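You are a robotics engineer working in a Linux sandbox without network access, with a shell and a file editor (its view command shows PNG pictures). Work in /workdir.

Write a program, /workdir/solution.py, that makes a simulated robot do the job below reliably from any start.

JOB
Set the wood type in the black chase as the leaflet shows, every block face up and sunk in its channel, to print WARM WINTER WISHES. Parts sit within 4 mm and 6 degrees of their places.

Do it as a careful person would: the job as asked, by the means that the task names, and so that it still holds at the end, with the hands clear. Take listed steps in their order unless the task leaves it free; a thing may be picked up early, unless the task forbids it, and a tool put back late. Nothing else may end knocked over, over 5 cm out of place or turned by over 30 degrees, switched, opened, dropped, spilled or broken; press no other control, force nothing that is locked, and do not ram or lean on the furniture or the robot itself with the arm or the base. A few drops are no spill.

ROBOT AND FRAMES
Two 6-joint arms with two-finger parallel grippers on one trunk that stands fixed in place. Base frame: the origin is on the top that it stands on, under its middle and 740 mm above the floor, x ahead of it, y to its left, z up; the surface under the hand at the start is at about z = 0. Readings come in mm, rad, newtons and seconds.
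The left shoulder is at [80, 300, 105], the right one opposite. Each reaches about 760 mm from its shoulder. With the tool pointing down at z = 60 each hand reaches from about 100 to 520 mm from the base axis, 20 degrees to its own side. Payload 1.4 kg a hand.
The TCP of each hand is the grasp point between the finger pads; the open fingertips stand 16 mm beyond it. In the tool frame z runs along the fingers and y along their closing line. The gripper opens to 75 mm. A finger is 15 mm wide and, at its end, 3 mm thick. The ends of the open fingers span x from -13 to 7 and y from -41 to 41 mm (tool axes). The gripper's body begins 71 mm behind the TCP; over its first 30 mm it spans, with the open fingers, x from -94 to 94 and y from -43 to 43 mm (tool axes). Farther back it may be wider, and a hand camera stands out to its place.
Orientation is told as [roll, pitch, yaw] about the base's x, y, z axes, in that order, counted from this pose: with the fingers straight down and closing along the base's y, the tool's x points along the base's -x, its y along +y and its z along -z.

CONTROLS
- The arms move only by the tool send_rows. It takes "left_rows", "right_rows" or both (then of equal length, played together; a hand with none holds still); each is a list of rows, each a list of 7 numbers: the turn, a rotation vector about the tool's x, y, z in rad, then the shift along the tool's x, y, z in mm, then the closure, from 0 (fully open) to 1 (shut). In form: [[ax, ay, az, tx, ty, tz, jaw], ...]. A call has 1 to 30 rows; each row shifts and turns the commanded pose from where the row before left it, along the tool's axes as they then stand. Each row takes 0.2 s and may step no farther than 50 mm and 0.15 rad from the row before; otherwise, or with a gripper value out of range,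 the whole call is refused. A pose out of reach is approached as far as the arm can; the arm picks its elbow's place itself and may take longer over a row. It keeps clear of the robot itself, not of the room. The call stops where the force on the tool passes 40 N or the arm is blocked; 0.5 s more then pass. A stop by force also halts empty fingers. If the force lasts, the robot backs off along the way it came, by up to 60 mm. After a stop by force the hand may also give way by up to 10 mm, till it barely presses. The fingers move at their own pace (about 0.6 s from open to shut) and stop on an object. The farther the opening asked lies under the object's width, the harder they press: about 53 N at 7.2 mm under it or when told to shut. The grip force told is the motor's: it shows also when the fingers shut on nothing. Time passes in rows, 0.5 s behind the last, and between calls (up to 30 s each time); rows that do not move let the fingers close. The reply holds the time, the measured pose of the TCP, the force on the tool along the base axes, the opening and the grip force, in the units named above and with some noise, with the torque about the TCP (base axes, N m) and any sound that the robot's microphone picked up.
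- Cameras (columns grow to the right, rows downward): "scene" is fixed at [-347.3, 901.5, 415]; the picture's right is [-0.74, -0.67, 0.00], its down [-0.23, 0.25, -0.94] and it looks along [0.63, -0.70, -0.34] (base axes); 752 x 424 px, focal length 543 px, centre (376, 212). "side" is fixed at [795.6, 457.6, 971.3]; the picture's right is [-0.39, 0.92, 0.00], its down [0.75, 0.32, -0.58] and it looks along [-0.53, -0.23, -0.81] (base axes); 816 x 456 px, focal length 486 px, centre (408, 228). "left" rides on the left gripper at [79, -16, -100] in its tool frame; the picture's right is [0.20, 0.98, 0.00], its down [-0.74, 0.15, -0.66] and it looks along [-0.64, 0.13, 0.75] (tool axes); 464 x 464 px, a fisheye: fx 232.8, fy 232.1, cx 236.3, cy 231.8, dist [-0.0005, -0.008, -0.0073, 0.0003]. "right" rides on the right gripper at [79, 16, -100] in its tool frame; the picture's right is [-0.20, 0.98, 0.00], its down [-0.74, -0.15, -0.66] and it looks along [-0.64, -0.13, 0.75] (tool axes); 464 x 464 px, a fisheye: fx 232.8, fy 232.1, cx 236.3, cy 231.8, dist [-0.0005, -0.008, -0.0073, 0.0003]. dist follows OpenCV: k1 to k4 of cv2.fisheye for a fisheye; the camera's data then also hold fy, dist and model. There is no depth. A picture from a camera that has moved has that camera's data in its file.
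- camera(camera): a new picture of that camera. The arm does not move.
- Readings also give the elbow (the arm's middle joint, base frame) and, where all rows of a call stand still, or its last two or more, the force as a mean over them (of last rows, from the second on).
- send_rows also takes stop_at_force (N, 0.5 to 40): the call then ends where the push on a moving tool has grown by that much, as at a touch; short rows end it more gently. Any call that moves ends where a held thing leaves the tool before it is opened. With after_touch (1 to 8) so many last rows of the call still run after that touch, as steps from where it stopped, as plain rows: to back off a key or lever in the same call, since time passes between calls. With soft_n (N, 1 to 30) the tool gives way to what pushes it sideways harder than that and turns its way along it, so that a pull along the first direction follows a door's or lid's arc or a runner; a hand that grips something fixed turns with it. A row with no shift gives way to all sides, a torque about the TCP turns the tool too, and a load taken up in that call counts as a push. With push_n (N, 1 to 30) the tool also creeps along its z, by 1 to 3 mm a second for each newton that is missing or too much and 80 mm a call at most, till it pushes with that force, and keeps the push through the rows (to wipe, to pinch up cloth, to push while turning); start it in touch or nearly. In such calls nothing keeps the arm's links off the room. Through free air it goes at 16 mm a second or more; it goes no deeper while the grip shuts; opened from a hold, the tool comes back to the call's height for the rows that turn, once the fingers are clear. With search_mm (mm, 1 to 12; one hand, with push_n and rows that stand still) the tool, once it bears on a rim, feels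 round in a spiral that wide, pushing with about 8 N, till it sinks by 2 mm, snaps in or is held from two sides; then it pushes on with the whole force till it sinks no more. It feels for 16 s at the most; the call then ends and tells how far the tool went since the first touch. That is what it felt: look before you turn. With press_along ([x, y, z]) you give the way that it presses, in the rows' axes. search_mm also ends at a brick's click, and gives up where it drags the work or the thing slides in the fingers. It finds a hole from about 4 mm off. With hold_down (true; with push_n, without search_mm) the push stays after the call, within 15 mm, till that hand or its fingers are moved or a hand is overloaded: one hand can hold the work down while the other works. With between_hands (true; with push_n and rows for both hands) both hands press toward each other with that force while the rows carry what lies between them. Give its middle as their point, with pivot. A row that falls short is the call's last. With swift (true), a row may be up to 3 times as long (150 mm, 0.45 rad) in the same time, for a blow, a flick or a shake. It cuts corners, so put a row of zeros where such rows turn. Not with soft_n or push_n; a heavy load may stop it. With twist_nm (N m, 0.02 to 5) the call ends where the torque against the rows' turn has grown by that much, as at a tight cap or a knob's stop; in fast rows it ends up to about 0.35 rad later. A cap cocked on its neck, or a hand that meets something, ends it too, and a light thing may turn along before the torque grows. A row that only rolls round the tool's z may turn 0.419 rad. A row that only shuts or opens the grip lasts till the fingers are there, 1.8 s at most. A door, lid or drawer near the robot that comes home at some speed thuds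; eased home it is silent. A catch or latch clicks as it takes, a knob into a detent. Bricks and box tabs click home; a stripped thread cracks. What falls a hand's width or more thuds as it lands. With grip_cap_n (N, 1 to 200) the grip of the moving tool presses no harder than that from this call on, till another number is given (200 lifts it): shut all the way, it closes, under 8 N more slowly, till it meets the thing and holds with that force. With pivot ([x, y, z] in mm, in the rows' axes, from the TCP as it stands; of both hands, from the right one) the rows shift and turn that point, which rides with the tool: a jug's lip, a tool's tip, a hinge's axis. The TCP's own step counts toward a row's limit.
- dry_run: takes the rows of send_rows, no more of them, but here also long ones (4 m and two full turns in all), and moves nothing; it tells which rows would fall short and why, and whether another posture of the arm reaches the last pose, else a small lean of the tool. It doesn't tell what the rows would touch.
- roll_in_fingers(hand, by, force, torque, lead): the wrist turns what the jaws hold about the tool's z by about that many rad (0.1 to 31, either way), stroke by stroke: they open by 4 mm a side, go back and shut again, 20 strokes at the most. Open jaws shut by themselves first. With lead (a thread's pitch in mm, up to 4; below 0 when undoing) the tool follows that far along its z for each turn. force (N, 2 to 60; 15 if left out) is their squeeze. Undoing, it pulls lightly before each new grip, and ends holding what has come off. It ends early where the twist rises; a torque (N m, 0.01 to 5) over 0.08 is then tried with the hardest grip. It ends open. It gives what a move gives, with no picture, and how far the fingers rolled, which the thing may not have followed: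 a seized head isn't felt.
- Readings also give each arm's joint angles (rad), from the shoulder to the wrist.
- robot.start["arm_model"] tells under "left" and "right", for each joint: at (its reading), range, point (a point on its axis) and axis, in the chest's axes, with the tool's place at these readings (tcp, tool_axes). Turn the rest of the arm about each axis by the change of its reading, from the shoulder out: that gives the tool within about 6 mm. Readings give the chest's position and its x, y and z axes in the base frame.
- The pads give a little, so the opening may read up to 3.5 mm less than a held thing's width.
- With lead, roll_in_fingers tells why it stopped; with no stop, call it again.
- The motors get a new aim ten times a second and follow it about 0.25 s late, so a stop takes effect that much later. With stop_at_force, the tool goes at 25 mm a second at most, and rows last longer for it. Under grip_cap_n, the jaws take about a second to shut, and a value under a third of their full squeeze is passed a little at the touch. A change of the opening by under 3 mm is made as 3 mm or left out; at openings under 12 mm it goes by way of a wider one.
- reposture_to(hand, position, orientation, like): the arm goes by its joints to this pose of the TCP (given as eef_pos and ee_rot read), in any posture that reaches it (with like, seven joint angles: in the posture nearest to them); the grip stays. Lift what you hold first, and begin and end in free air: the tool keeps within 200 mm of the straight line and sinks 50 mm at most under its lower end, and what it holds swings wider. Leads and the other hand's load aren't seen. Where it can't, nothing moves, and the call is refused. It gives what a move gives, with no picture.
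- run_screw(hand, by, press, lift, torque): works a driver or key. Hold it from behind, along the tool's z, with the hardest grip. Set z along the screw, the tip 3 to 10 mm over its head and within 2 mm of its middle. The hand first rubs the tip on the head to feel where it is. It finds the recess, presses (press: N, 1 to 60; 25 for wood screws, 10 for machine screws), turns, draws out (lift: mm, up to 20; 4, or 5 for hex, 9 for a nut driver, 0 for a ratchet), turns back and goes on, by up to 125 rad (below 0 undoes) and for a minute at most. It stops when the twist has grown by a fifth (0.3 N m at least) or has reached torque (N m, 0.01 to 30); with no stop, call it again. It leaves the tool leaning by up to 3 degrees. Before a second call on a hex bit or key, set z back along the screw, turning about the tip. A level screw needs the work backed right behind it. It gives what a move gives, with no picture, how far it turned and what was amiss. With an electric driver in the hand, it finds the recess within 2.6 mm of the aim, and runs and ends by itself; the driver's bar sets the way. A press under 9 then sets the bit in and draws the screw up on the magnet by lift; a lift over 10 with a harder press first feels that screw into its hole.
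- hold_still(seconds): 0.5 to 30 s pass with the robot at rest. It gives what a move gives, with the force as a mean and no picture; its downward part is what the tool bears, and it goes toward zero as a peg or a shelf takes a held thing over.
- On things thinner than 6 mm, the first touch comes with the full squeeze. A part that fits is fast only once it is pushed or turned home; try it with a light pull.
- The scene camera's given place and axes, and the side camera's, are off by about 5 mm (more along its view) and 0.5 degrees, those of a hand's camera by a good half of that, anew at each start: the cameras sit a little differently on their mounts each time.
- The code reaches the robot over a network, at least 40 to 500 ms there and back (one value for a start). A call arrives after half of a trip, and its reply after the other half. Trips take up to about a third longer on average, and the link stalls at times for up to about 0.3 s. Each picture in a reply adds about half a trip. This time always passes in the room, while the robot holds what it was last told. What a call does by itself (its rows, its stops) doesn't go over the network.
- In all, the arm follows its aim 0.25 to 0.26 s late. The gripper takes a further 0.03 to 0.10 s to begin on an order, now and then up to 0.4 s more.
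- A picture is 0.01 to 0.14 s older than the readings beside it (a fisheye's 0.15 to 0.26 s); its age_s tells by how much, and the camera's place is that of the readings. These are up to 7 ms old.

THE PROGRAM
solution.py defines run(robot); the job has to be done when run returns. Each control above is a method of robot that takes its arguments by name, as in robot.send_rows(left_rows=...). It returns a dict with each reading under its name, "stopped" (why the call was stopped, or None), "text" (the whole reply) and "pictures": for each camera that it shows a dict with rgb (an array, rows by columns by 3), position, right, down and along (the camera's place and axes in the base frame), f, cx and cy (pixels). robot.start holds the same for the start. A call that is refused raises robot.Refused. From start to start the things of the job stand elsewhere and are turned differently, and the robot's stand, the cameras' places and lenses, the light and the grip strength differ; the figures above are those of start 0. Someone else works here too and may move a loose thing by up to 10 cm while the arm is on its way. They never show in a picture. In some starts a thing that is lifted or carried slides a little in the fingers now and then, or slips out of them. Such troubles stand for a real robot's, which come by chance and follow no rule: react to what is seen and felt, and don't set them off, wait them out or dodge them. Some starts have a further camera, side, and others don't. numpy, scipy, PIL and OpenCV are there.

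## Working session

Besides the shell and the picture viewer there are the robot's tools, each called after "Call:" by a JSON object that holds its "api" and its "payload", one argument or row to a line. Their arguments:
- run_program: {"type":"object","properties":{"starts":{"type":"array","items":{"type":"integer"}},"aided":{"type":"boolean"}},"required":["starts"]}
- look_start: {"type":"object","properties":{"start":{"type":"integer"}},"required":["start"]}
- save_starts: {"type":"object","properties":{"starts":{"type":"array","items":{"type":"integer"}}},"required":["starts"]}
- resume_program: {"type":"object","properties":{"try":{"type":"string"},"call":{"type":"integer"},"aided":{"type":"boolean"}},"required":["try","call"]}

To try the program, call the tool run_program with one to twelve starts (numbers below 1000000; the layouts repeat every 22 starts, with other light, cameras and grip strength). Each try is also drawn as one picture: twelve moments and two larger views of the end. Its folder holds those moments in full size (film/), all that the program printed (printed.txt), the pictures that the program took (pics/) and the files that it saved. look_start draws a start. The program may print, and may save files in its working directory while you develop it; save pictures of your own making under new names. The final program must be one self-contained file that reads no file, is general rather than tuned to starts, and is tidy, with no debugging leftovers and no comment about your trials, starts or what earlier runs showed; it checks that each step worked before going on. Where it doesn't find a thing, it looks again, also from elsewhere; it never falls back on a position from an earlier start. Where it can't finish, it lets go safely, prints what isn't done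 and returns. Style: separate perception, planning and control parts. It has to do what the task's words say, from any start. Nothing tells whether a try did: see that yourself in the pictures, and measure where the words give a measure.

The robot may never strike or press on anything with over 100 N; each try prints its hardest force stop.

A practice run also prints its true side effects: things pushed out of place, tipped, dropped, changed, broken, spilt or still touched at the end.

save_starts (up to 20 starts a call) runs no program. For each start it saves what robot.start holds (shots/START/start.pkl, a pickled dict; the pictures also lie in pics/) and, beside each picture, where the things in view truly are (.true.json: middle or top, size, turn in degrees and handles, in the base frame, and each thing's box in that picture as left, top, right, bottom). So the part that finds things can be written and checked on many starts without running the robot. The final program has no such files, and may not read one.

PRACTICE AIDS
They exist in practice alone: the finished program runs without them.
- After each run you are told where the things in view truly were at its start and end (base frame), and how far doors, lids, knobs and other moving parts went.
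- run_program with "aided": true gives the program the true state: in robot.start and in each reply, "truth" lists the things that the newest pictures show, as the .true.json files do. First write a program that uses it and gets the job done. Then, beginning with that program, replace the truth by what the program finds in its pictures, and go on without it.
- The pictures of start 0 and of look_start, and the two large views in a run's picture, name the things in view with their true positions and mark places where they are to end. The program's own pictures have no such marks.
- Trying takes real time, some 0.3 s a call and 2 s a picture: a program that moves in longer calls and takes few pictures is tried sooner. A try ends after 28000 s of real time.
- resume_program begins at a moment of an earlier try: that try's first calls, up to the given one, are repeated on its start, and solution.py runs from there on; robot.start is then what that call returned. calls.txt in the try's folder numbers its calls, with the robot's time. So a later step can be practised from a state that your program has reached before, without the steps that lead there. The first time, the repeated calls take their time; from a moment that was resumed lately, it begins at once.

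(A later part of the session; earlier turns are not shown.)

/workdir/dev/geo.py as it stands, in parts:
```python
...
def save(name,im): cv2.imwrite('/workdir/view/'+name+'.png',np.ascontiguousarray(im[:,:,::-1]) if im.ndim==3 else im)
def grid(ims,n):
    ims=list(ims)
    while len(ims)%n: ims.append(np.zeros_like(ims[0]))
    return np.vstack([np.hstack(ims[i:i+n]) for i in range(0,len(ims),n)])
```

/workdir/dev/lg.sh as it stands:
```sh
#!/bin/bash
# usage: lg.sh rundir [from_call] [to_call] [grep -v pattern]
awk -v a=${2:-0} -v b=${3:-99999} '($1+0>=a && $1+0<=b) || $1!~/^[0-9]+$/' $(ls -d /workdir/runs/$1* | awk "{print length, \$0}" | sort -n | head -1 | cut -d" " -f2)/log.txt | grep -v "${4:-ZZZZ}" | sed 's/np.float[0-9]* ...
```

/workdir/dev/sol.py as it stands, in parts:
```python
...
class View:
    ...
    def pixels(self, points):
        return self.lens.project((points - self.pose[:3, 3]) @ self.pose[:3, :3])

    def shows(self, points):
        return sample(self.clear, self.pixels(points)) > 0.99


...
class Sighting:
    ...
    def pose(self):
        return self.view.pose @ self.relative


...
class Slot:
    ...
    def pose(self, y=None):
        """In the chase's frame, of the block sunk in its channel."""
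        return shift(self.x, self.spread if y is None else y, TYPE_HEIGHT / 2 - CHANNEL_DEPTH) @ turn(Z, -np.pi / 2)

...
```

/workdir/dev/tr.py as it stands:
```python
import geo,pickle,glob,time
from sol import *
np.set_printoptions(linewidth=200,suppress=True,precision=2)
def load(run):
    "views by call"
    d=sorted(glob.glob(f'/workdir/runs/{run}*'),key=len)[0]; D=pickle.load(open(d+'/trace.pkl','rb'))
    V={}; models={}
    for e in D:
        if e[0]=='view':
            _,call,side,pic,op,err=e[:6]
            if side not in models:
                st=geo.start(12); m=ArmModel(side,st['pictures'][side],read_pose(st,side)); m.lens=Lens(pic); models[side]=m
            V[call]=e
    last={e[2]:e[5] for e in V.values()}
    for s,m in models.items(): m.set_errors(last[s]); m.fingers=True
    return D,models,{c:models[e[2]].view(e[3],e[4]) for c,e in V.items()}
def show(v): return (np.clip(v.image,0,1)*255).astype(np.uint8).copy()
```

```bash
cd /workdir/dev; W=150 ./lg.sh 017_start29 158 176 "study\|TEXT"; echo; W=150 ./lg.sh 017_start36 52 112 "study\|TEXT\|sight\|block \|calib\|open 75"; grep -h "STOP" ../runs/0{10,11}*/log.txt | cut -c1-120
```

```text
 158 280.1 mv l 32 [373. 506. 55.] err [ 0.5 -0.8 -1. ] [ -1 -4 11 -12 -3 1] F [3.3, 2.3, 0.3] w 74.9 
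 159 280.1 sight W ((0.123), (1.0), '(0.9 2.6 1.9 | -1.7 -0.3 -0.1)')
 159 280.1 sight W ((0.123), (1.0), '(0.0 -0.1 -0.1 | -0.3 0.1 -0.1)')
 160 282.6 open 52.0 52.1
 162 284.3 mv l 4 [371. 507. 30.] err [ 1.1 -0.6 1.6] [-2 -4 0 -2 -2 5] F [0.2, -0.7, 1.2] w 52.1 
 163 285.3 mv l 1 [370. 507. 28.] err [ 0. -0.7 0.7] [-1 -2 0 2 0 -2] F [-0.2, -0.4, 0.6] w 52.1 T
 164 287.0 open 0 33.1
 166 288.9 mv l 6 [368. 505. 62.] err [-0.8 -0.7 -3.2] [ 0 3 9 -6 0 0] F [0.0, -0.5, -2.9] w 33.1 
 168 295.8 STOP stopped in row 30 (left hand): the held thing left the tool; the commanded pose is now the measured one time_s: 295.8 left_eef_pos: [3
 168 295.8 SETBACK <run_path>.Setback: the left arm stopped short: stopped in row 30 (left hand): the held thing left the tool; the commanded pose is 
 169 297.0 mv l 2 [397. 162. 66.] err [0. 0.5 0.1] [ 0 0 1 0 2 -2] F [0.3, 0.1, 0.2] w 0.0 T
 170 297.8 anchor left [ 0. 1. 3. 1. 1. -3.]
 170 297.8 LOSE W (396.6 162.6 52.4 | 0.3 -0.2 -88.8)
 171 299.4 open 75.0 74.9
 171 299.4 PLAN W of *WARM* ('left', 'set', (0.1), '(268.5 475.1 11.5 | 0.0 0.0 -176.9)', '->', '(393.8 158.8 15.2 | 0.0 0.0 -91.8)', 'grip', '(-1.0 0
 171 299.4 open 75.0 74.9
 173 304.7 mv l 16 [271. 476. 55.] err [ 1.1 1.1 -0.8] [ 0 6 -3 -3 1 4] F [2.6, 0.4, 0.1] w 74.9 
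 174 304.7 sight W ((0.102), (1.0), '(0.6 -1.3 1.1 | 2.1 1.1 -0.3)')
 174 304.7 sight W ((0.101), (1.0), '(0.3 0.3 0.4 | 1.3 0.0 -0.0)')
 175 307.0 open 52.0 52.1

 52 84.8 mv l 9 [108. 63. 157.] err [ 1.7 0.6 -0.6] [-1 0 0 0 13 -2] F [0.8, -3.3, 0.1] w 74.9 
 55 90.2 mv l 18 [183. 541. 159.] err [1.3 1.2 0.2] [-2 2 -3 -4 0 -5] F [-0.4, -3.5, -2.0] w 74.9 
 58 96.6 mv l 21 [221. 355. 88.] err [-0.2 -1.8 1. ] [ 3 0 -5 7 -12 -8] F [3.5, 1.4, 1.0] w 74.9 
 60 103.0 mv r 20 [269. 129. 147.] err [-1.2 0.5 -1.7] [ 0 1 4 -4 6 4] F [-0.8, -4.6, -1.6] w 74.9 
 61 103.0 search_chase ((0.0), (0.86), '(338.9 236.8 26.8 | 0.5 -3.4 2.5)')
 63 109.5 mv r 24 [317. 154. 145.] err [-2.1 0.1 0.4] [ 5 -2 1 3 -5 2] F [0.0, 0.3, 0.4] w 74.9 
 64 109.5 search_chase ((0.0), (0.96), '(345.9 217.6 13.7 | -0.0 0.3 -0.4)')
 66 112.8 mv r 8 [245. 50. 155.] err [-2.4 -0.6 -1. ] [3 0 1 7 3 5] F [2.2, 3.5, 2.0] w 74.9 
 67 112.8 search_chase ((0.06), (0.9), '(346.0 219.9 14.3 | 0.4 -0.0 -0.1)')
 69 118.1 mv r 18 [338. 110. 134.] err [ 0.3 -0.5 0.6] [ 0 -5 6 -3 -4 2] F [-6.7, -9.9, -6.8] w 74.9 
 70 118.1 search_chase ((0.0), (0.8), '(344.0 218.1 14.6 | -0.3 -0.0 -0.1)')
 70 118.1 fingers ((0.0), ([-1.35, 1.35, -1.92, -0. , 0. , 0. ]))
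 70 118.1 PLAN far border ('left', 'set', (0.2), '(431.8 462.3 11.5 | 0.0 0.0 86.3)', '->', '(447.2 217.4 15.2 | 0.0 0.0 89.3)', 'grip', '(1.0 0.0 15.
 72 141.2 mv r 18 [ 203. -353. 85.] err [-1.5 0. 0.6] [-2 -6 2 4 0 -2] F [3.3, -0.2, 1.0] w 74.9 
 74 146.0 mv l 19 [430. 463. 58.] err [-1.9 -0.5 2.4] [ 1 -5 -2 11 0 -1] F [-3.4, -2.2, -0.7] w 74.9 
 76 147.8 open 35.0 35.0
 78 149.6 mv l 5 [430. 464. 28.] err [ 0.4 -0.5 -0.1] [-2 3 -4 4 1 -6] F [-0.5, -0.4, 2.6] w 35.0 
 79 150.8 open 0 15.7
 81 152.9 STOP stopped in row 6 (left hand): the held thing left the tool; the commanded pose is now the measured one time_s: 152.9 left_eef_pos: [419
 81 152.9 SETBACK <run_path>.Setback: the left arm stopped short: stopped in row 6 (left hand): the held thing left the tool; the commanded pose is no
 82 154.1 mv l 2 [429. 464. 64.] err [-0.7 -1. -3.4] [-1 2 10 -7 0 -1] F [-1.5, -1.4, -0.7] w 0.0 T
 83 154.9 anchor left [ -1. 3. 11. -11. -0. 3.]
 83 154.9 LOSE = (430.0 463.9 50.2 | 0.9 0.4 86.5)
 84 156.3 PLAN far border ('right', 'regrip', (5.7), '(520.1 -102.7 11.5 | 0.0 0.0 -52.4)', '->', '(132.3 32.5 11.5 | 0.0 0.0 -75.0)', 'grip', '(-2.6 
 86 162.4 mv l 19 [219. 358. 85.] err [ 2.2 -0.3 -0.8] [-2 4 0 -9 -1 -4] F [3.0, 0.4, 0.6] w 74.9 
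 88 167.3 mv r 19 [ 517. -104. 52.] err [-1. -3.1 -4. ] [-7 0 15 -5 7 2] F [-6.7, -5.3, -2.0] w 74.9 
 90 169.2 open 35.0 35.0
 92 170.8 mv r 4 [ 514. -105. 18.] err [-1.5 -4.7 -7.4] [-7 16 -2 9 3 5] F [6.7, 4.0, 0.9] w 35.0 
 93 171.8 mv r 1 [ 514. -103. 23.] err [-2. -4.9 -5.6] [-6 4 15 -1 0 4] F [6.2, 4.4, -0.6] w 35.0 T
 94 172.8 mv r 1 [ 518. -100. 32.] err [ 1.2 -2.5 3.2] [ -5 1 -15 14 -1 3] F [-3.9, -2.0, -1.7] w 35.0 T
 94 172.8 SETBACK <run_path>.Setback: the fingers did not get down beside the block
 95 174.4 mv r 4 [518. -99. 54.] err [-0.2 0.5 -2.2] [ 1 9 -7 4 -1 0] F [-6.5, -5.8, -1.6] w 35.0 T
 96 175.2 anchor right [-3. -1. -4. 2. 10. 3.]
 97 176.3 PLAN far border ('right', 'regrip', (6.0), '(517.4 -102.4 10.2 | 0.0 0.0 -51.7)', '->', '(132.3 32.5 11.5 | 0.0 0.0 -75.0)', 'grip', '(22.4 
 99 180.3 mv r 4 [ 530. -119. 57.] err [-0.8 0.6 1.1] [ 2 -1 -3 5 -1 2] F [-4.8, -2.3, -2.0] w 74.9 
 101 182.6 open 35.0 35.0
 103 184.4 mv r 5 [ 532. -122. 28.] err [-0.1 0.8 3.4] [ 2 -12 10 -7 -1 3] F [5.5, 3.4, -0.2] w 35.0 
 104 185.4 mv r 1 [ 533. -122. 28.] err [0.7 0.6 4.7] [ 1 -9 -2 1 -2 3] F [-1.5, -0.3, 0.8] w 35.0 T
 105 186.4 mv r 1 [ 532. -122. 20.] err [-0.4 0.4 -2.6] [ 1 -3 17 -15 -1 -2] F [-10.7, -5.5, -1.0] w 35.0 T
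 106 187.6 open 0 16.1
 108 189.4 mv r 6 [ 534. -122. 60.] err [ 1.5 0.6 -0.1] [-1 3 -6 -3 1 -2] F [-7.7, -4.8, -2.8] w 16.1 
 110 193.5 mv r 15 [140. 11. 59.] err [ 1.9 0.6 -1.4] [-4 1 3 -8 -3 -2] F [0.6, 5.1, 0.3] w 16.1 
 111 193.5 held = True (-0.9 0.2 0.1 | -0.0 -0.4 0.0) nominal (-1.1 0.2 6.6 | -0.0 -0.4 0.0)
 181  433.2 STOP None time_s: 433.2 left_eef_pos: [59.2, 42.7, 62.5] left_ee_rot: [-0.112, -0.018, -0.153] left_force: [
 436  876.2 STOP None time_s: 876.2 left_eef_pos: [110.7, -170.0, 67.1] left_ee_rot: [-0.045, 0.016, -0.014] left_force:
 443  890.1 STOP None time_s: 890.1 left_eef_pos: [205.8, 356.1, 85.3] left_ee_rot: [0.007, 0.007, -0.396] left_force: [
 448  901.9 STOP None time_s: 901.9 left_eef_pos: [114.4, -172.0, 64.6] left_ee_rot: [-0.047, 0.152, 0.011] left_force: 
 451  905.3 STOP None time_s: 905.3 left_eef_pos: [109.4, -173.3, 60.7] left_ee_rot: [-0.033, 0.073, 0.019] left_force: 
 199  564.0 STOP None time_s: 564.0 left_eef_pos: [172.9, 193.6, 84.9] left_ee_rot: [-0.002, 0.007, 0.0] left_force: [0.
 202  571.8 STOP None time_s: 571.8 left_eef_pos: [172.9, 193.8, 84.9] left_ee_rot: [-0.002, 0.007, 0.0] left_force: [1.
 238  646.2 STOP None time_s: 646.2 left_eef_pos: [172.4, 194.9, 84.7] left_ee_rot: [0.002, 0.007, 0.0] left_force: [1.1
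 241  650.2 STOP None time_s: 650.2 left_eef_pos: [172.4, 195.0, 84.7] left_ee_rot: [0.002, 0.007, 0.0] left_force: [0.5
 244  654.4 STOP None time_s: 654.4 left_eef_pos: [172.4, 195.0, 84.7] left_ee_rot: [0.002, 0.007, 0.0] left_force: [1.0
 247  658.5 STOP None time_s: 658.5 left_eef_pos: [172.4, 195.0, 84.7] left_ee_rot: [0.002, 0.007, 0.0] left_force: [0.5
 282  687.5 STOP None time_s: 687.5 left_eef_pos: [198.1, 235.1, 84.4] left_ee_rot: [0.0, 0.005, -1.189] left_force: [0.
 285  692.5 STOP None time_s: 692.5 left_eef_pos: [198.1, 235.1, 84.5] left_ee_rot: [0.0, 0.005, -1.189] left_force: [0.
 291  704.8 STOP None time_s: 704.8 left_eef_pos: [198.0, 235.1, 84.5] left_ee_rot: [0.0, 0.007, -1.188] left_force: [-0
 295  711.8 STOP None time_s: 711.8 left_eef_pos: [198.0, 235.0, 84.6] left_ee_rot: [0.0, 0.007, -1.188] left_force: [0.
```

```bash
cd /workdir/dev; cat > u4.py <<'E'
from tr import *
import sys
ims=[]
def crops(run,P,n,lo=0,R=55):
    D,M,V=load(run); c=[]
    for k,v in V.items():
        if k<lo: continue
        d=np.array(P)-v.pose[:3,3]
        if v.shows(np.array([P],float))[0] and norm(d[:2])<-d[2]*1.1: c.append((norm(d),k,np.arctan2(d[1],d[0])))
    c.sort(); got=[]
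    for d,k,a in c:
        if all(abs((a-b+np.pi)%(2*np.pi)-np.pi)>0.7 for b in got) and len(got)<n:
            got.append(a); v=V[k]; p=v.pixels(np.array(P,float)); r=int(R*233/d)
            im=cv2.getRectSubPix(show(v),(2*r,2*r),tuple(map(float,p))); im=cv2.resize(im,(300,300),interpolation=cv2.INTER_CUBIC)
            cv2.putText(im,str(k),(3,14),0,.5,(255,255,0),1); ims.append(im)
    while len(ims)%n: ims.append(np.zeros((300,300,3),np.uint8))
crops('017_start29',(390,168,25),4,172); crops('017_start24',(391,-65,25),4,275); crops('017_start36',(412,466,10),4,90,110)
geo.save('a',geo.grid(ims,4))
E
python3 u4.py
```

```text
(no output)
```

View /workdir/view/a.png

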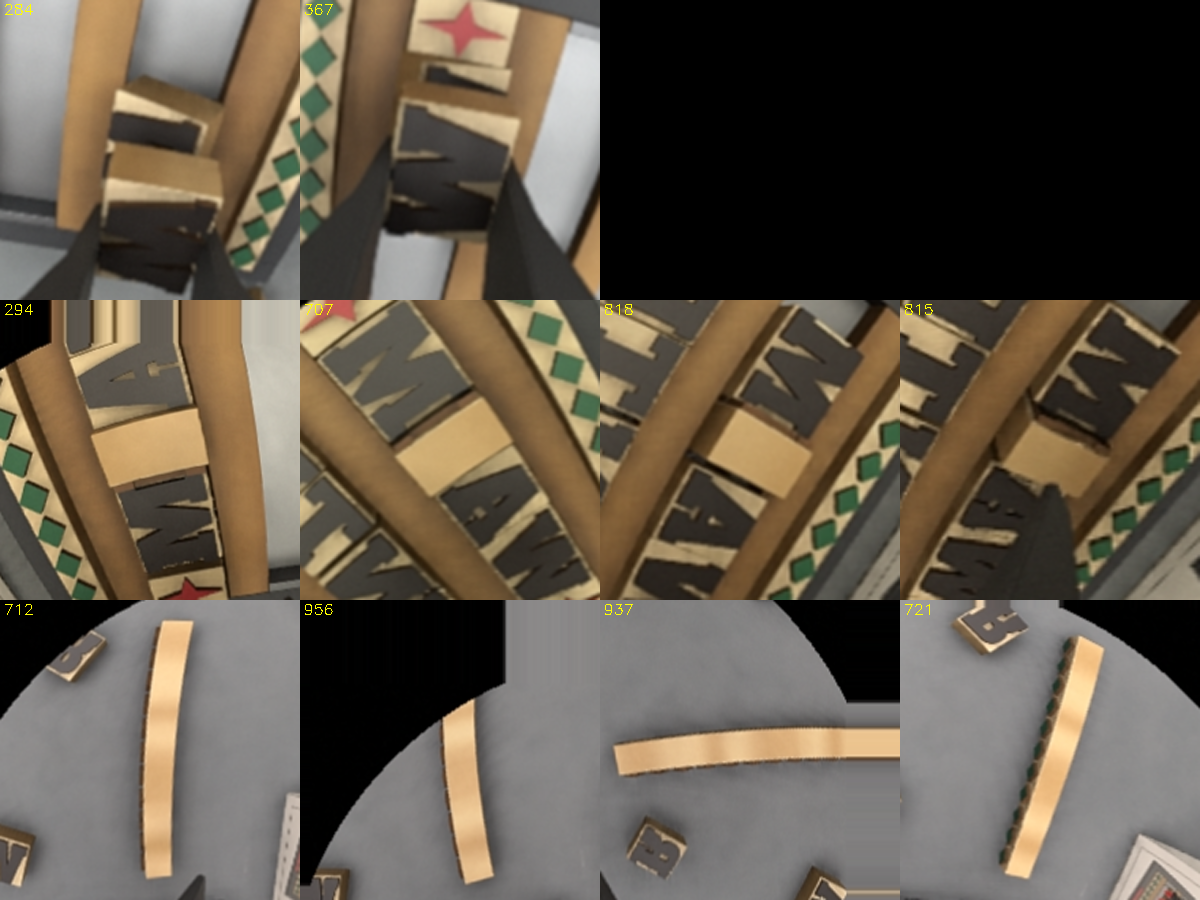

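```bash
cd /workdir/dev; W=165 ./lg.sh 017_start28 545 9999 "study\|TEXT\|sight\|block \|calib\|open 75\|chase" | awk '/S of WISHES/{c++} c>=2' | grep -v "mv l [0-9][0-9]\|mv r [0-9][0-9]" | head -50;  W=165 ./lg.sh 017_start28 0 9999 | grep "block S"
```

```text
 583 1066.1 PLAN S of WISHES ('left', 'regrip', (5.5), '(577.1 507.5 11.5 | 0.0 0.0 -38.2)', '->', '(268.5 395.7 11.5 | 0.0 0.0 -60.0)', 'grip', '(-4.5 0.0 14.5 | 18
 589 1081.5 mv l 4 [588. 519. 58.] err [12.4 4.8 3. ] [ -4 16 -31 -42 -2 0] F [-12.7, -9.0, -3.3] w 74.8 
 590 1082.9 open 52.0 51.7
 592 1085.1 mv l 4 [581. 515. 37.] err [5.5 0.6 8.2] [ -3 12 -50 17 -5 2] F [12.0, 7.7, 3.8] w 51.7 
 593 1086.3 mv l 1 [574. 510. 27.] err [ 0.6 -3.4 1.9] [ -4 3 -11 13 -9 -1] F [5.0, 2.9, 0.6] w 51.7 T
 594 1087.5 mv l 1 [577. 513. 36.] err [ 3.1 -1.7 9.8] [ -3 -8 -17 9 -11 -3] F [-6.2, -4.5, -1.5] w 51.7 T
 594 1087.5 SETBACK <run_path>.Setback: the fingers did not get down beside the block
 595 1089.4 mv l 4 [576. 514. 53.] err [-0.9 1. -2.3] [ 0 16 -26 20 8 -3] F [-11.5, -7.7, -2.2] w 51.7 T
 596 1090.4 anchor left [ -4. 15. -47. 22. -10. 4.]
 597 1091.9 PLAN S of WISHES ('left', 'regrip', (5.7), '(579.3 511.2 14.4 | 0.0 0.0 -38.2)', '->', '(268.5 395.7 11.5 | 0.0 0.0 -15.0)', 'grip', '(-0.0 -4.4 16.6 | -
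 599 1097.5 mv l 6 [533. 579. 111.] err [ 0.8 -0.6 3.5] [ -2 5 -22 18 2 0] F [9.2, 4.7, 4.0] w 74.8 
 600 1097.5 LOSE S (579.3 511.2 14.4 | 0.0 0.0 -38.2)
 600 1097.5 PLAN S of WISHES None
 600 1097.5 SEARCH AGAIN
 602 1105.1 mv l 7 [530. 458. 151.] err [-1.9 -3. -2.2] [-5 0 3 10 2 -2] F [4.1, 1.7, 1.1] w 74.8 
 605 1115.5 mv l 4 [532. 462. 154.] err [0. 0.3 0.6] [ 1 -3 4 -5 -1 3] F [0.9, -0.9, -0.2] w 74.8 
 614 1143.4 mv l 6 [577. 480. 153.] err [-0.3 -1.7 0. ] [-3 0 -2 5 1 2] F [-2.7, -0.9, -1.6] w 74.8 
 634 1197.0 mv r 5 [405. 130. 122.] err [-0.8 -1.5 3.2] [-1 -8 1 6 0 1] F [4.2, 3.7, 1.5] w 74.8 
 637 1206.6 mv r 6 [310. 190. 113.] err [-1.5 -2.3 -3.7] [ 0 -10 29 -14 1 -5] F [1.1, 1.1, 0.6] w 74.8 
 640 1216.4 mv r 5 [283. 149. 115.] err [-2.4 -1.1 -1.3] [ 2 -2 5 5 4 2] F [2.4, 3.8, 1.6] w 74.8 
 641 1216.4 PLAN S of WISHES ('left', 'set', (0.0), '(294.3 351.1 28.6 | 0.4 -5.8 125.9)', '->', '(272.0 291.3 15.2 | 0.0 0.0 -88.7)', 'grip', '(-1.0 0.0 15.0 | 180.
 646 1231.6 LOSE S (294.3 351.1 28.6 | 0.4 -5.8 125.9)
 646 1231.6 PLAN S of WISHES None
 646 1231.6 SEARCH AGAIN
 648 1238.7 mv l 6 [269. 341. 152.] err [-0.8 0.2 -1.4] [ -7 -3 9 -6 12 -11] F [0.0, -1.8, -2.4] w 74.8 
 651 1256.6 mv l 9 [495. 354. 147.] err [-1.7 2.4 0.1] [ 6 -2 0 5 0 -2] F [-4.7, 0.6, -1.5] w 74.8 
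 657 1266.9 mv l 9 [301. 609. 144.] err [ 2. -0.6 -2.6] [ -3 3 5 -11 -5 -16] F [-0.8, 1.3, 0.3] w 74.8 
 660 1270.6 mv l 6 [313. 527. 147.] err [-1.4 -1.6 -0.3] [-4 -1 0 9 5 0] F [1.9, 1.7, 0.3] w 74.8 
 663 1274.5 mv l 6 [395. 588. 102.] err [-1.3 1.1 0.8] [ 3 3 -8 11 2 6] F [-3.8, -2.9, -0.8] w 74.8 
 678 1316.6 mv r 5 [403. 131. 117.] err [-3.1 -0.5 -1.7] [ 2 -6 15 -2 6 5] F [4.6, 5.0, 1.2] w 74.8 
 681 1325.0 mv r 6 [311. 193. 118.] err [-0.7 0.4 1.6] [ 1 -2 -1 0 1 -4] F [-4.0, -6.1, -1.9] w 74.8 
 684 1333.9 mv r 5 [284. 149. 115.] err [-1.7 -0.9 -2. ] [ 1 -4 14 -7 5 2] F [4.8, 3.4, 1.2] w 74.8 
 685 1333.9 PLAN S of WISHES ('left', 'set', (0.0), '(282.7 351.0 17.2 | -7.5 3.9 118.7)', '->', '(272.0 291.3 15.2 | 0.0 0.0 -88.7)', 'grip', '(-1.0 0.0 15.0 | 180.
 690 1347.8 LOSE S (282.7 351.0 17.2 | -7.5 3.9 118.7)
 692 1353.2 END cpu 217 pics 122
 86 195.2 block S True (577.1 507.5 11.5 | 0.0 0.0 -38.2) 4 [0.06 0.07 0.06 0.08]
 86 195.2 block S True (292.6 -61.9 11.5 | 0.0 0.0 22.1) 3 [0.07 0.06 0.06]
```

```bash
cd /workdir; ls; wc -l src/*.py; cat src/a_head.py src/b_facts.py; cat src/c_geometry.py
```

```text
dev
pics
runs
shots
solution.py
src
start0
view
    17 src/a_head.py
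    23 src/b_facts.py
    36 src/b_glyphs.py
    33 src/b_glyphs_tail.py
   130 src/c_geometry.py
   204 src/d_fit.py
   114 src/e_edges.py
   100 src/f_calib.py
   278 src/g_search.py
   241 src/h_bench.py
   402 src/i_plan.py
   177 src/j_control.py
   446 src/k_job.py
  2201 total
"""Set WARM WINTER WISHES in wood type, with two soft-jointed arms and their hand cameras.

The parts, in order: the job's facts, geometry, perception, planning, control, the job itself.
Lengths are in mm, angles in rad; poses are 4 x 4 matrices in the base frame unless told otherwise.
"""
import re
from collections import Counter
from contextlib import suppress
from dataclasses import dataclass, field, replace
from itertools import product

import cv2
import numpy as np
from numpy.linalg import inv, norm
from scipy.spatial import cKDTree
from scipy.spatial.transform import Rotation

# ======================================================================================
# The job's facts
# ======================================================================================

TYPE_HEIGHT, RELIEF = 23.0, 2.5  # of a block, and of the face that stands on its body
LINE_DEPTH, BORDER_DEPTH, CHANNEL_PLAY = 34.0, 17.0, 1.5
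DIAMOND_PITCH = 17.0

# The chase's frame: origin in the middle of its top, the red mark toward -x.
CHASE_TOP, CHANNEL_DEPTH = 15.7, 12.0
CHASE_OUTSIDE, CHASE_INSIDE = (126.75, 111.6), (111.75, 96.6)  # half sizes
RAILS = ((17.75, 37.75), (73.25, 93.25))  # x from and to, on either side of the middle
RED_MARK = (-124.4, -114.0, 35.5)  # x from and to, half its length

# The leaflet's steps. Each fills channels: x, half length, and the type from -y to +y, so that it reads in mirror.
STEPS = (((102.5, 96.6, "="), (-102.5, 96.6, "=")),
         ((55.5, 96.6, "*WARM*"),),
         ((0.0, 91.1, "WINTER"),),
         ((-55.5, 84.8, "WISHES"),))

TABLE_GREY, SHADED_WOOD, PALE_WOOD = (0.45, 0.46, 0.47), (0.36, 0.28, 0.17), (0.86, 0.77, 0.62)
BLACK, RED, GREEN = (0.29, 0.27, 0.26), (0.7, 0.3, 0.3), (0.28, 0.45, 0.33)


# ======================================================================================
# Geometry
# ======================================================================================

X, Y, Z = 0, 1, 2


def shift(x=0.0, y=0.0, z=0.0):
    """Translation; arrays of values give an array of poses."""
    offset = np.stack(np.broadcast_arrays(x, y, z), -1)
    pose = np.tile(np.eye(4), offset.shape[:-1] + (1, 1))
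    pose[..., :3, 3] = offset
    return pose


def turn(axis, angle):
    """Rotation about a coordinate axis; an array of angles gives an array of poses."""
    pose = np.tile(np.eye(4), np.shape(angle) + (1, 1))
    i, j = (axis + 1) % 3, (axis + 2) % 3
    pose[..., i, i] = pose[..., j, j] = np.cos(angle)
    pose[..., j, i] = np.sin(angle)
    pose[..., i, j] = -np.sin(angle)
    return pose


def to_pose(step):
    """The pose of a step, which is a shift followed by a rotation vector."""
    pose = shift(*step[:3])
    pose[:3, :3] = Rotation.from_rotvec(step[3:]).as_matrix()
    return pose


def to_step(pose):
    return np.r_[pose[:3, 3], Rotation.from_matrix(pose[:3, :3]).as_rotvec()]


def carry(pose, points):
    """Points of a frame, told in the frame that its pose is given in."""
    return np.asarray(points) @ np.swapaxes(pose[..., :3, :3], -1, -2) + pose[..., None, :3, 3]


def adjoint(pose):
    """Matrix that tells a small step of a frame as a step of the frame it is given in."""
    rotation = pose[:3, :3]
    return np.block([[rotation, np.cross(pose[:3, 3], rotation.T).T], [np.zeros((3, 3)), rotation]])


def heading(pose, axis=X):
    return np.arctan2(pose[..., 1, axis], pose[..., 0, axis])


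def levelled(pose, height):
    """The upright pose at this height with the same place and heading."""
    return shift(pose[0, 3], pose[1, 3], height) @ turn(Z, heading(pose))


def blend(first, second, part):
    return first @ to_pose(part * to_step(inv(first) @ second))


def box_distance(points, pose, half):
    """Signed distance of points from a box."""
    beyond = np.abs((points - pose[:3, 3]) @ pose[:3, :3]) - half
    return norm(np.maximum(beyond, 0), axis=-1) + np.minimum(beyond.max(-1), 0)


def box_crossing(origins, directions, low, high):
    """Ray parameters at which rays enter and leave boxes that lie along the axes."""
    directions = np.where(np.abs(directions) < 1e-9, 1e-9, directions)
    a, b = (low - origins) / directions, (high - origins) / directions
    return np.minimum(a, b).max(-1), np.maximum(a, b).min(-1)


def spaced(corners, spacing, closed=False):
    """Points along a polyline, its corners among them, no farther apart than the spacing."""
    corners = np.asarray(corners, float)
    ends = np.roll(corners, -1, 0) if closed else corners[1:]
    pieces = [np.linspace(a, b, int(norm(b - a) / spacing) + 1, endpoint=False) for a, b in zip(corners, ends)]
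    return np.vstack(pieces if closed else pieces + [corners[-1:]])


class Chain:
    """Kinematics of one arm. Joints: azimuth, shoulder, elbow, wrist pitch, wrist swing, roll."""

    UPPER, FORE, BEND, WRIST = 264.0, 252.2, 0.2402, 74.1
    SHOULDER_OUT = 20.0
    TOOL = shift(44.0, 0.0, 166.1)
    LOW = np.array([-2.58, -1.536, 0.035, -1.536, -1.536, -2.059])
    HIGH = np.array([2.58, 2.059, 3.054, 1.536, 1.536, 2.059])
    AXES = ((Z, 1), (Y, 1), (Y, 1), (Y, 1), (X, -1), (Z, 1))

    def __init__(self, side):
        self.side = side
        self.root = np.array([60.0, 300.0 * side, 105.0])
        self.links = [shift(*self.root), shift(self.SHOULDER_OUT), shift(z=self.UPPER),
                      shift(-self.FORE * np.sin(self.BEND), 0, self.FORE * np.cos(self.BEND)),
                      shift(z=self.WRIST), np.eye(4)]

    def frames(self, joints):
        """The frame behind each joint, then the tool's."""
        frames = [np.eye(4)]
        for link, (axis, sign), angle in zip(self.links, self.AXES, np.moveaxis(joints, -1, 0)):
            frames.append(frames[-1] @ link @ turn(axis, sign * angle))
        return frames[1:] + [frames[-1] @ self.TOOL]

    def tool(self, joints):
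        return self.frames(joints)[-1]

    def twists(self, joints):
        """Per joint (columns), the step of the base frame that a turn of it gives the tool."""
        axes = [(frame[:3, 3], sign * frame[:3, axis]) for frame, (axis, sign) in zip(self.frames(joints), self.AXES)]
        return np.array([np.r_[np.cross(point, axis), axis] for point, axis in axes]).T

    def joints(self, tool):
        """Joint angles for poses of the tool; NaN where the arm is too short."""
        wrist = (tool @ inv(self.TOOL))[..., :3, 3] - self.root
        azimuth = np.arctan2(wrist[..., 1], wrist[..., 0])
        local = turn(Z, -azimuth) @ tool
        swing = np.arcsin(np.clip(local[..., 1, 2], -1, 1))
        pitch = np.arctan2(local[..., 0, 2], local[..., 2, 2]) % (2 * np.pi)
        roll = heading(turn(X, swing) @ turn(Y, -pitch) @ local)
        out = np.hypot(wrist[..., 0], wrist[..., 1]) - self.SHOULDER_OUT - self.WRIST * np.sin(pitch)
        up = wrist[..., 2] - self.WRIST * np.cos(pitch)
        cosine = (out ** 2 + up ** 2 - self.UPPER ** 2 - self.FORE ** 2) / (2 * self.UPPER * self.FORE)
        elbow = np.where(np.abs(cosine) <= 1, np.arccos(np.clip(cosine, -1, 1)), np.nan)
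        shoulder = np.arctan2(out, up) - np.arctan2(self.FORE * np.sin(elbow), self.UPPER + self.FORE * np.cos(elbow))
        elbow = elbow + self.BEND
        return np.stack([azimuth, shoulder, elbow, pitch - shoulder - elbow, swing, roll], -1)
```

```bash
cd /workdir; cat src/h_bench.py
```

```text
# ---- What is known of the bench ----

IN_CHASE = (4, 2, 4, 0.08, 0.08, 0.08)  # leeway for a block that has been set
ASKEW = (6, 6, 6, 0.3, 0.3, 0.2)  # and for one that has fallen
SLIPS_IN_CHASE = ([(along, 0, 0, 0, 0, 0) for along in (4, -4, 8, -8)]
                  + [(0, way * 2, 6, way * 0.3, 0, 0) for way in (1, -1)] + [(0, 0, 6, 0, way * 0.3, 0) for way in (1, -1)]
                  + [(0, 0, 6, 0, way * 0.06, 0) for way in (1, -1)] + [(0, 0, CHANNEL_DEPTH, 0, 0, 0)])


@dataclass(eq=False)
class Thing:
    """The chase or a block, with the sightings of it since it last moved."""
    pose: np.ndarray
    sort: Sort = None
    sure: bool = True  # of its sort
    sightings: list = field(default_factory=list)
    failures: Counter = field(default_factory=Counter)  # of the grips tried on it

    @property
    def box(self):
        return self.pose, self.sort.half


class Slot:
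    """The place of one block in the form. A line is set from its -y end, each block against the one before."""

    def __init__(self, channel, index, before):
        self.x, self.channel_end, line = channel
        widths = [SORTS[name].width for name in line]
        self.sort, self.before, self.closes_line = SORTS[line[index]], before, index == len(line) - 1
        self.packed = sum(widths[:index]) + widths[index] / 2 - self.channel_end
        self.slack = 2 * self.channel_end - sum(widths)
        self.spread = self.packed + self.slack * (index + 1) / (len(line) + 1)
        self.name = f"{line[index]} of {line}" if len(line) > 1 else f"{'far' if self.x > 0 else 'near'} border"
        self.block = None

    def pose(self, y=None):
        """In the chase's frame, of the block sunk in its channel."""
        return shift(self.x, self.spread if y is None else y, TYPE_HEIGHT / 2 - CHANNEL_DEPTH) @ turn(Z, -np.pi / 2)

    def holds(self, pose, leniency=1.0):
        """Whether a block at this pose in the chase's frame is sunk here, face up and the right way round."""
        offset = inv(self.pose()) @ pose
        misses = np.abs(np.r_[offset[:3, 3], offset[2, :2]])
        right_way = offset[0, X] > 0 or self.sort.name in EITHER_WAY_UP + NEARLY_EITHER_WAY_UP
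        allowed = np.array([10, 2.8, 3.3, min(0.2, 3 / self.sort.half[X]), 0.14]) * leniency
        return right_way and offset[2, Z] > 0 and (misses < allowed).all()


def slots_of(step):
    slots = []
    for channel in step:
        for index in range(len(channel[2])):
            slots.append(Slot(channel, index, slots[-1] if index else None))
    return slots


def box_between(frame, *spans):
    low, high = np.transpose(spans)
    return frame @ shift(*(low + high) / 2), (high - low) / 2


FOOT_BOXES = [box_between(np.eye(4), *spans) for spans in FEET]


def leaflet_boxes(pose, doubt):
    half_width = LEAFLET_HALF_WIDTH + doubt
    return [box_between(pose @ turn(Y, LEAFLET_LEAN), (-2 - doubt / 3, 6), (-half_width, half_width), (0, LEAFLET_LENGTH)),
            box_between(pose, (95, LEAFLET_FOOTING), (60 - half_width, half_width - 60), (0, 170))]


STEEP = 0.95  # the greatest slant from which a block is told for sure


def well_seen(cameras, lens, clear, points, slant=STEEP):
    """Per camera pose, whether it shows the surroundings of each point from steeply enough above."""
    rays = points - cameras[..., None, :3, 3]
    inner = cv2.erode(clear, np.ones((31, 31)), borderValue=0)
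    steep = norm(rays[..., :2], axis=-1) < -slant * rays[..., Z]
    return steep & (sample(inner, lens.project(rays @ cameras[..., :3, :3])) > 0.99)


class Bench:
    """The chase, the furniture and the blocks, and which parts of the top still need a look."""

    CELL = 20.0

    def __init__(self, sighting):
        self.chase = Thing(levelled(sighting.pose, CHASE_TOP), sightings=[sighting])
        self.leaflet = None
        self.blocks = []
        self.steps = [slots_of(step) for step in STEPS]
        self.slots = sum(self.steps, [])
        self.furnish()
        steps = [np.arange(low, high, self.CELL) for low, high in WORKPLACE]
        cells = carry(self.chase.pose, np.stack(np.meshgrid(*steps, 0), -1).reshape(-1, 3))
        self.cells = cells[cells[:, X] > 0] * (1, 1, 0) + (0, 0, STENCILS.HEIGHT)
        self.doubt = np.ones(len(self.cells))
        self.bare = np.zeros(len(self.cells), bool)

    def furnish(self):
        floor = levelled(self.chase.pose, 0)
        own = (floor @ shift(CHASE_OUTSIDE[X] + 35), 50) if self.leaflet is None else (self.leaflet, 3)
        self.furniture = (leaflet_boxes(*own) + leaflet_boxes(floor @ shift(*NEXT_LEAFLET) @ turn(Z, np.pi), 12)
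                          + [box_between(floor, x, y, (0, height)) for x, y, height in NEXT_THINGS]
                          + FOOT_BOXES)

    @property
    def chase_box(self):
        return self.chase.pose @ shift(z=-CHASE_TOP / 2), np.r_[CHASE_OUTSIDE, CHASE_TOP / 2]

    @property
    def loose(self):
        fast = [slot.block for slot in self.slots]
        return [block for block in self.blocks if block not in fast]

    @property
    def strays(self):
        """The blocks that lie on the chase and are not set."""
        return [block for block in self.loose if self.over_chase(block.pose[:3, 3], 8)]

    def missing(self):
        """The sorts that the form needs and that have not been found."""
        return (Counter(slot.sort for slot in self.slots)
                - Counter(block.sort for block in self.blocks if block.sure))

    def over_chase(self, points, margin=0.0):
        return box_distance(points, self.chase.pose, np.r_[CHASE_OUTSIDE, 1e3]) < margin

    def measure_chase(self, view, held=None):
        """The chase's pose as this picture shows it, or else as it was; what lies in it is moved along."""
        found = sight_chase(view, self.chase.pose, self.blocks) or search_chase(view)
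        if found is None:
            return self.chase.pose
        pose = levelled(found.pose, CHASE_TOP)
        for block in self.blocks:
            if block is not held and self.over_chase(block.pose[:3, 3]):
                block.pose = pose @ inv(self.chase.pose) @ block.pose
        self.chase.pose = pose
        return found.pose

    def measure_in_chase(self, view, block, chase):
        """Bring a block on the chase up to date; chase is its pose in this picture. False if the block is not seen."""
        found = sight_loosely(view, block.sort, chase @ inv(self.chase.pose) @ block.pose, IN_CHASE, SLIPS_IN_CHASE)
        if found:
            block.pose = self.chase.pose @ inv(chase) @ found.pose
        return found is not None

    def seat(self, slot, y=None):
        """A slot's block can only lie sunk and straight, within its line's slack; by default about where it was seen."""
        place = inv(self.chase.pose) @ slot.block.pose
        y = np.clip(place[1, 3] if y is None else y, slot.packed, slot.packed + slot.slack)
        slot.block.pose = self.chase.pose @ slot.pose(y) @ turn(Z, np.pi * (place[1, X] > 0))

    def study_chase(self, view):
        """Look for missing blocks that lie on the chase or lean on it."""
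        def vacant(points):
            gaps = [norm((points - block.pose[:3, 3])[..., :2], axis=-1) for block in self.strays]
            return self.over_chase(points, 25) & (np.min(gaps + [np.full(points.shape[:-1], np.inf)], 0) > 15)

        for sort in self.missing():
            found = [sight_block(view, sort, guess, False, ASKEW) for height in (30, 42)
                     for guess in face_guesses(view, sort, height, vacant)]
            for sighting in sorted(filter(None, found), key=lambda sighting: sighting.misfit):
                if sighting.misfit < GOOD_FIT and all(box_distance(sighting.pose[:3, 3], *block.box) > 5 for block in self.blocks):
                    self.blocks.append(Thing(sighting.pose, sort))
                    break

    def lose(self, block):
        """The block is not where it was: forget it, and look round there."""
        self.blocks.remove(block)
        self.suspect(block.pose[:3, 3], 130 + block.sort.half[X])

    def suspect(self, place, radius):
        near = norm((self.cells - place)[:, :2], axis=1) < radius
        self.doubt[near], self.bare[near] = 1, False

    def study(self, view, measured=None):
        """Bring the blocks on the table up to date with a picture; one may have been measured in it already."""
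        screens = self.furniture + ([(measured.pose, measured.sort.half + 3)] if measured else [])
        plan = Overhead(view, STENCILS.HEIGHT, 2, 1.2 * (view.pose[2, 3] - STENCILS.HEIGHT), screens)
        for block in self.loose:
            if block is not measured and not self.over_chase(block.pose[:3, 3]):
                self.review(block, plan, screens)
        workplace = box_distance(plan.points, *box_between(self.chase.pose, *WORKPLACE, (-50, 50))) < 0
        wanted = workplace & ~self.over_chase(plan.points, 12) & (plan.points[..., X] > 0)
        for pose, half in self.furniture + [block.box for block in self.blocks if block.sure]:
            wanted &= self.beside(view, plan.points, pose, half)
        for guesses in border_guesses(plan, wanted):
            self.add(plan, *identify(view, guesses))
        for block in self.blocks:
            if block.sort.is_border:
                wanted &= self.beside(view, plan.points, *block.box)
        for guesses in STENCILS.guesses(plan, wanted):
            self.add(plan, *identify(view, guesses))
        self.tick_off(plan)

    @staticmethod
    def beside(view, points, pose, half):
        """Whether the camera's rays through these points miss a box and its surroundings."""
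        eye = view.pose[:3, 3]
        return in_sight(view.pose, eye + (points - eye) * (eye[Z] / (eye[Z] - points[..., Z:])), [(pose, half + 5)])

    def review(self, block, plan, screens):
        """Measure a known block anew if the picture shows it well, and forget it if it is gone."""
        view, outline = plan.view, carry(block.pose, block.sort.corners[4:] * (0.6, 1, 1))
        ray = block.pose[:3, 3] - view.pose[:3, 3]
        if norm(ray[:2]) > -ray[Z] or not (view.shows(outline) & in_sight(view.pose, outline, screens)).all():
            return
        found = sight_block(view, block.sort, block.pose) if block.sure else None
        if found and found.misfit > FINE_FIT and mistaken(found):
            self.blocks.remove(block)
        elif found and found.misfit < GOOD_FIT + 0.03:
            if norm((found.pose - block.pose)[:2, 3]) > 8:
                block.sightings = []
            block.pose = levelled(found.pose, TYPE_HEIGHT / 2)
            block.sightings.append(found)
        elif not block.sure:
            self.blocks.remove(block)
        elif sample(np.float32(plan.bare), plan.cells(outline)).sum() > 1.5:
            self.lose(block)

    def add(self, plan, sighting, sure):
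        if sighting is None or not plan.on_table(sighting.pose, sighting.sort.half):
            return
        block = Thing(levelled(sighting.pose, TYPE_HEIGHT / 2), sighting.sort, sure, [sighting])
        points = carry(block.pose, spaced(block.sort.half * [(-0.8, 0, 0), (0.8, 0, 0)], 8))
        same = [other for other in self.blocks if box_distance(points, *other.box).min() < 4]
        if not any(other.sure for other in same):
            self.blocks = [other for other in self.blocks if other not in same] + [block]

    def tick_off(self, plan):
        view, cells = plan.view, plan.cells(self.cells)
        bare = sample(cv2.erode(np.float32(plan.bare), np.ones((9, 9))), cells) > 0.99
        self.doubt[well_seen(view.pose, view.lens, view.clear, self.cells)] *= 0.3
        self.bare = bare | (self.bare & (sample(blur(np.float32(plan.woody), 3), cells) < 0.05))
        self.doubt[bare | self.over_chase(self.cells, 10)] = 0
        for block in self.blocks:
            self.doubt[box_distance(self.cells, *block.box) < 22] = 0 if block.sure else 1.5
```

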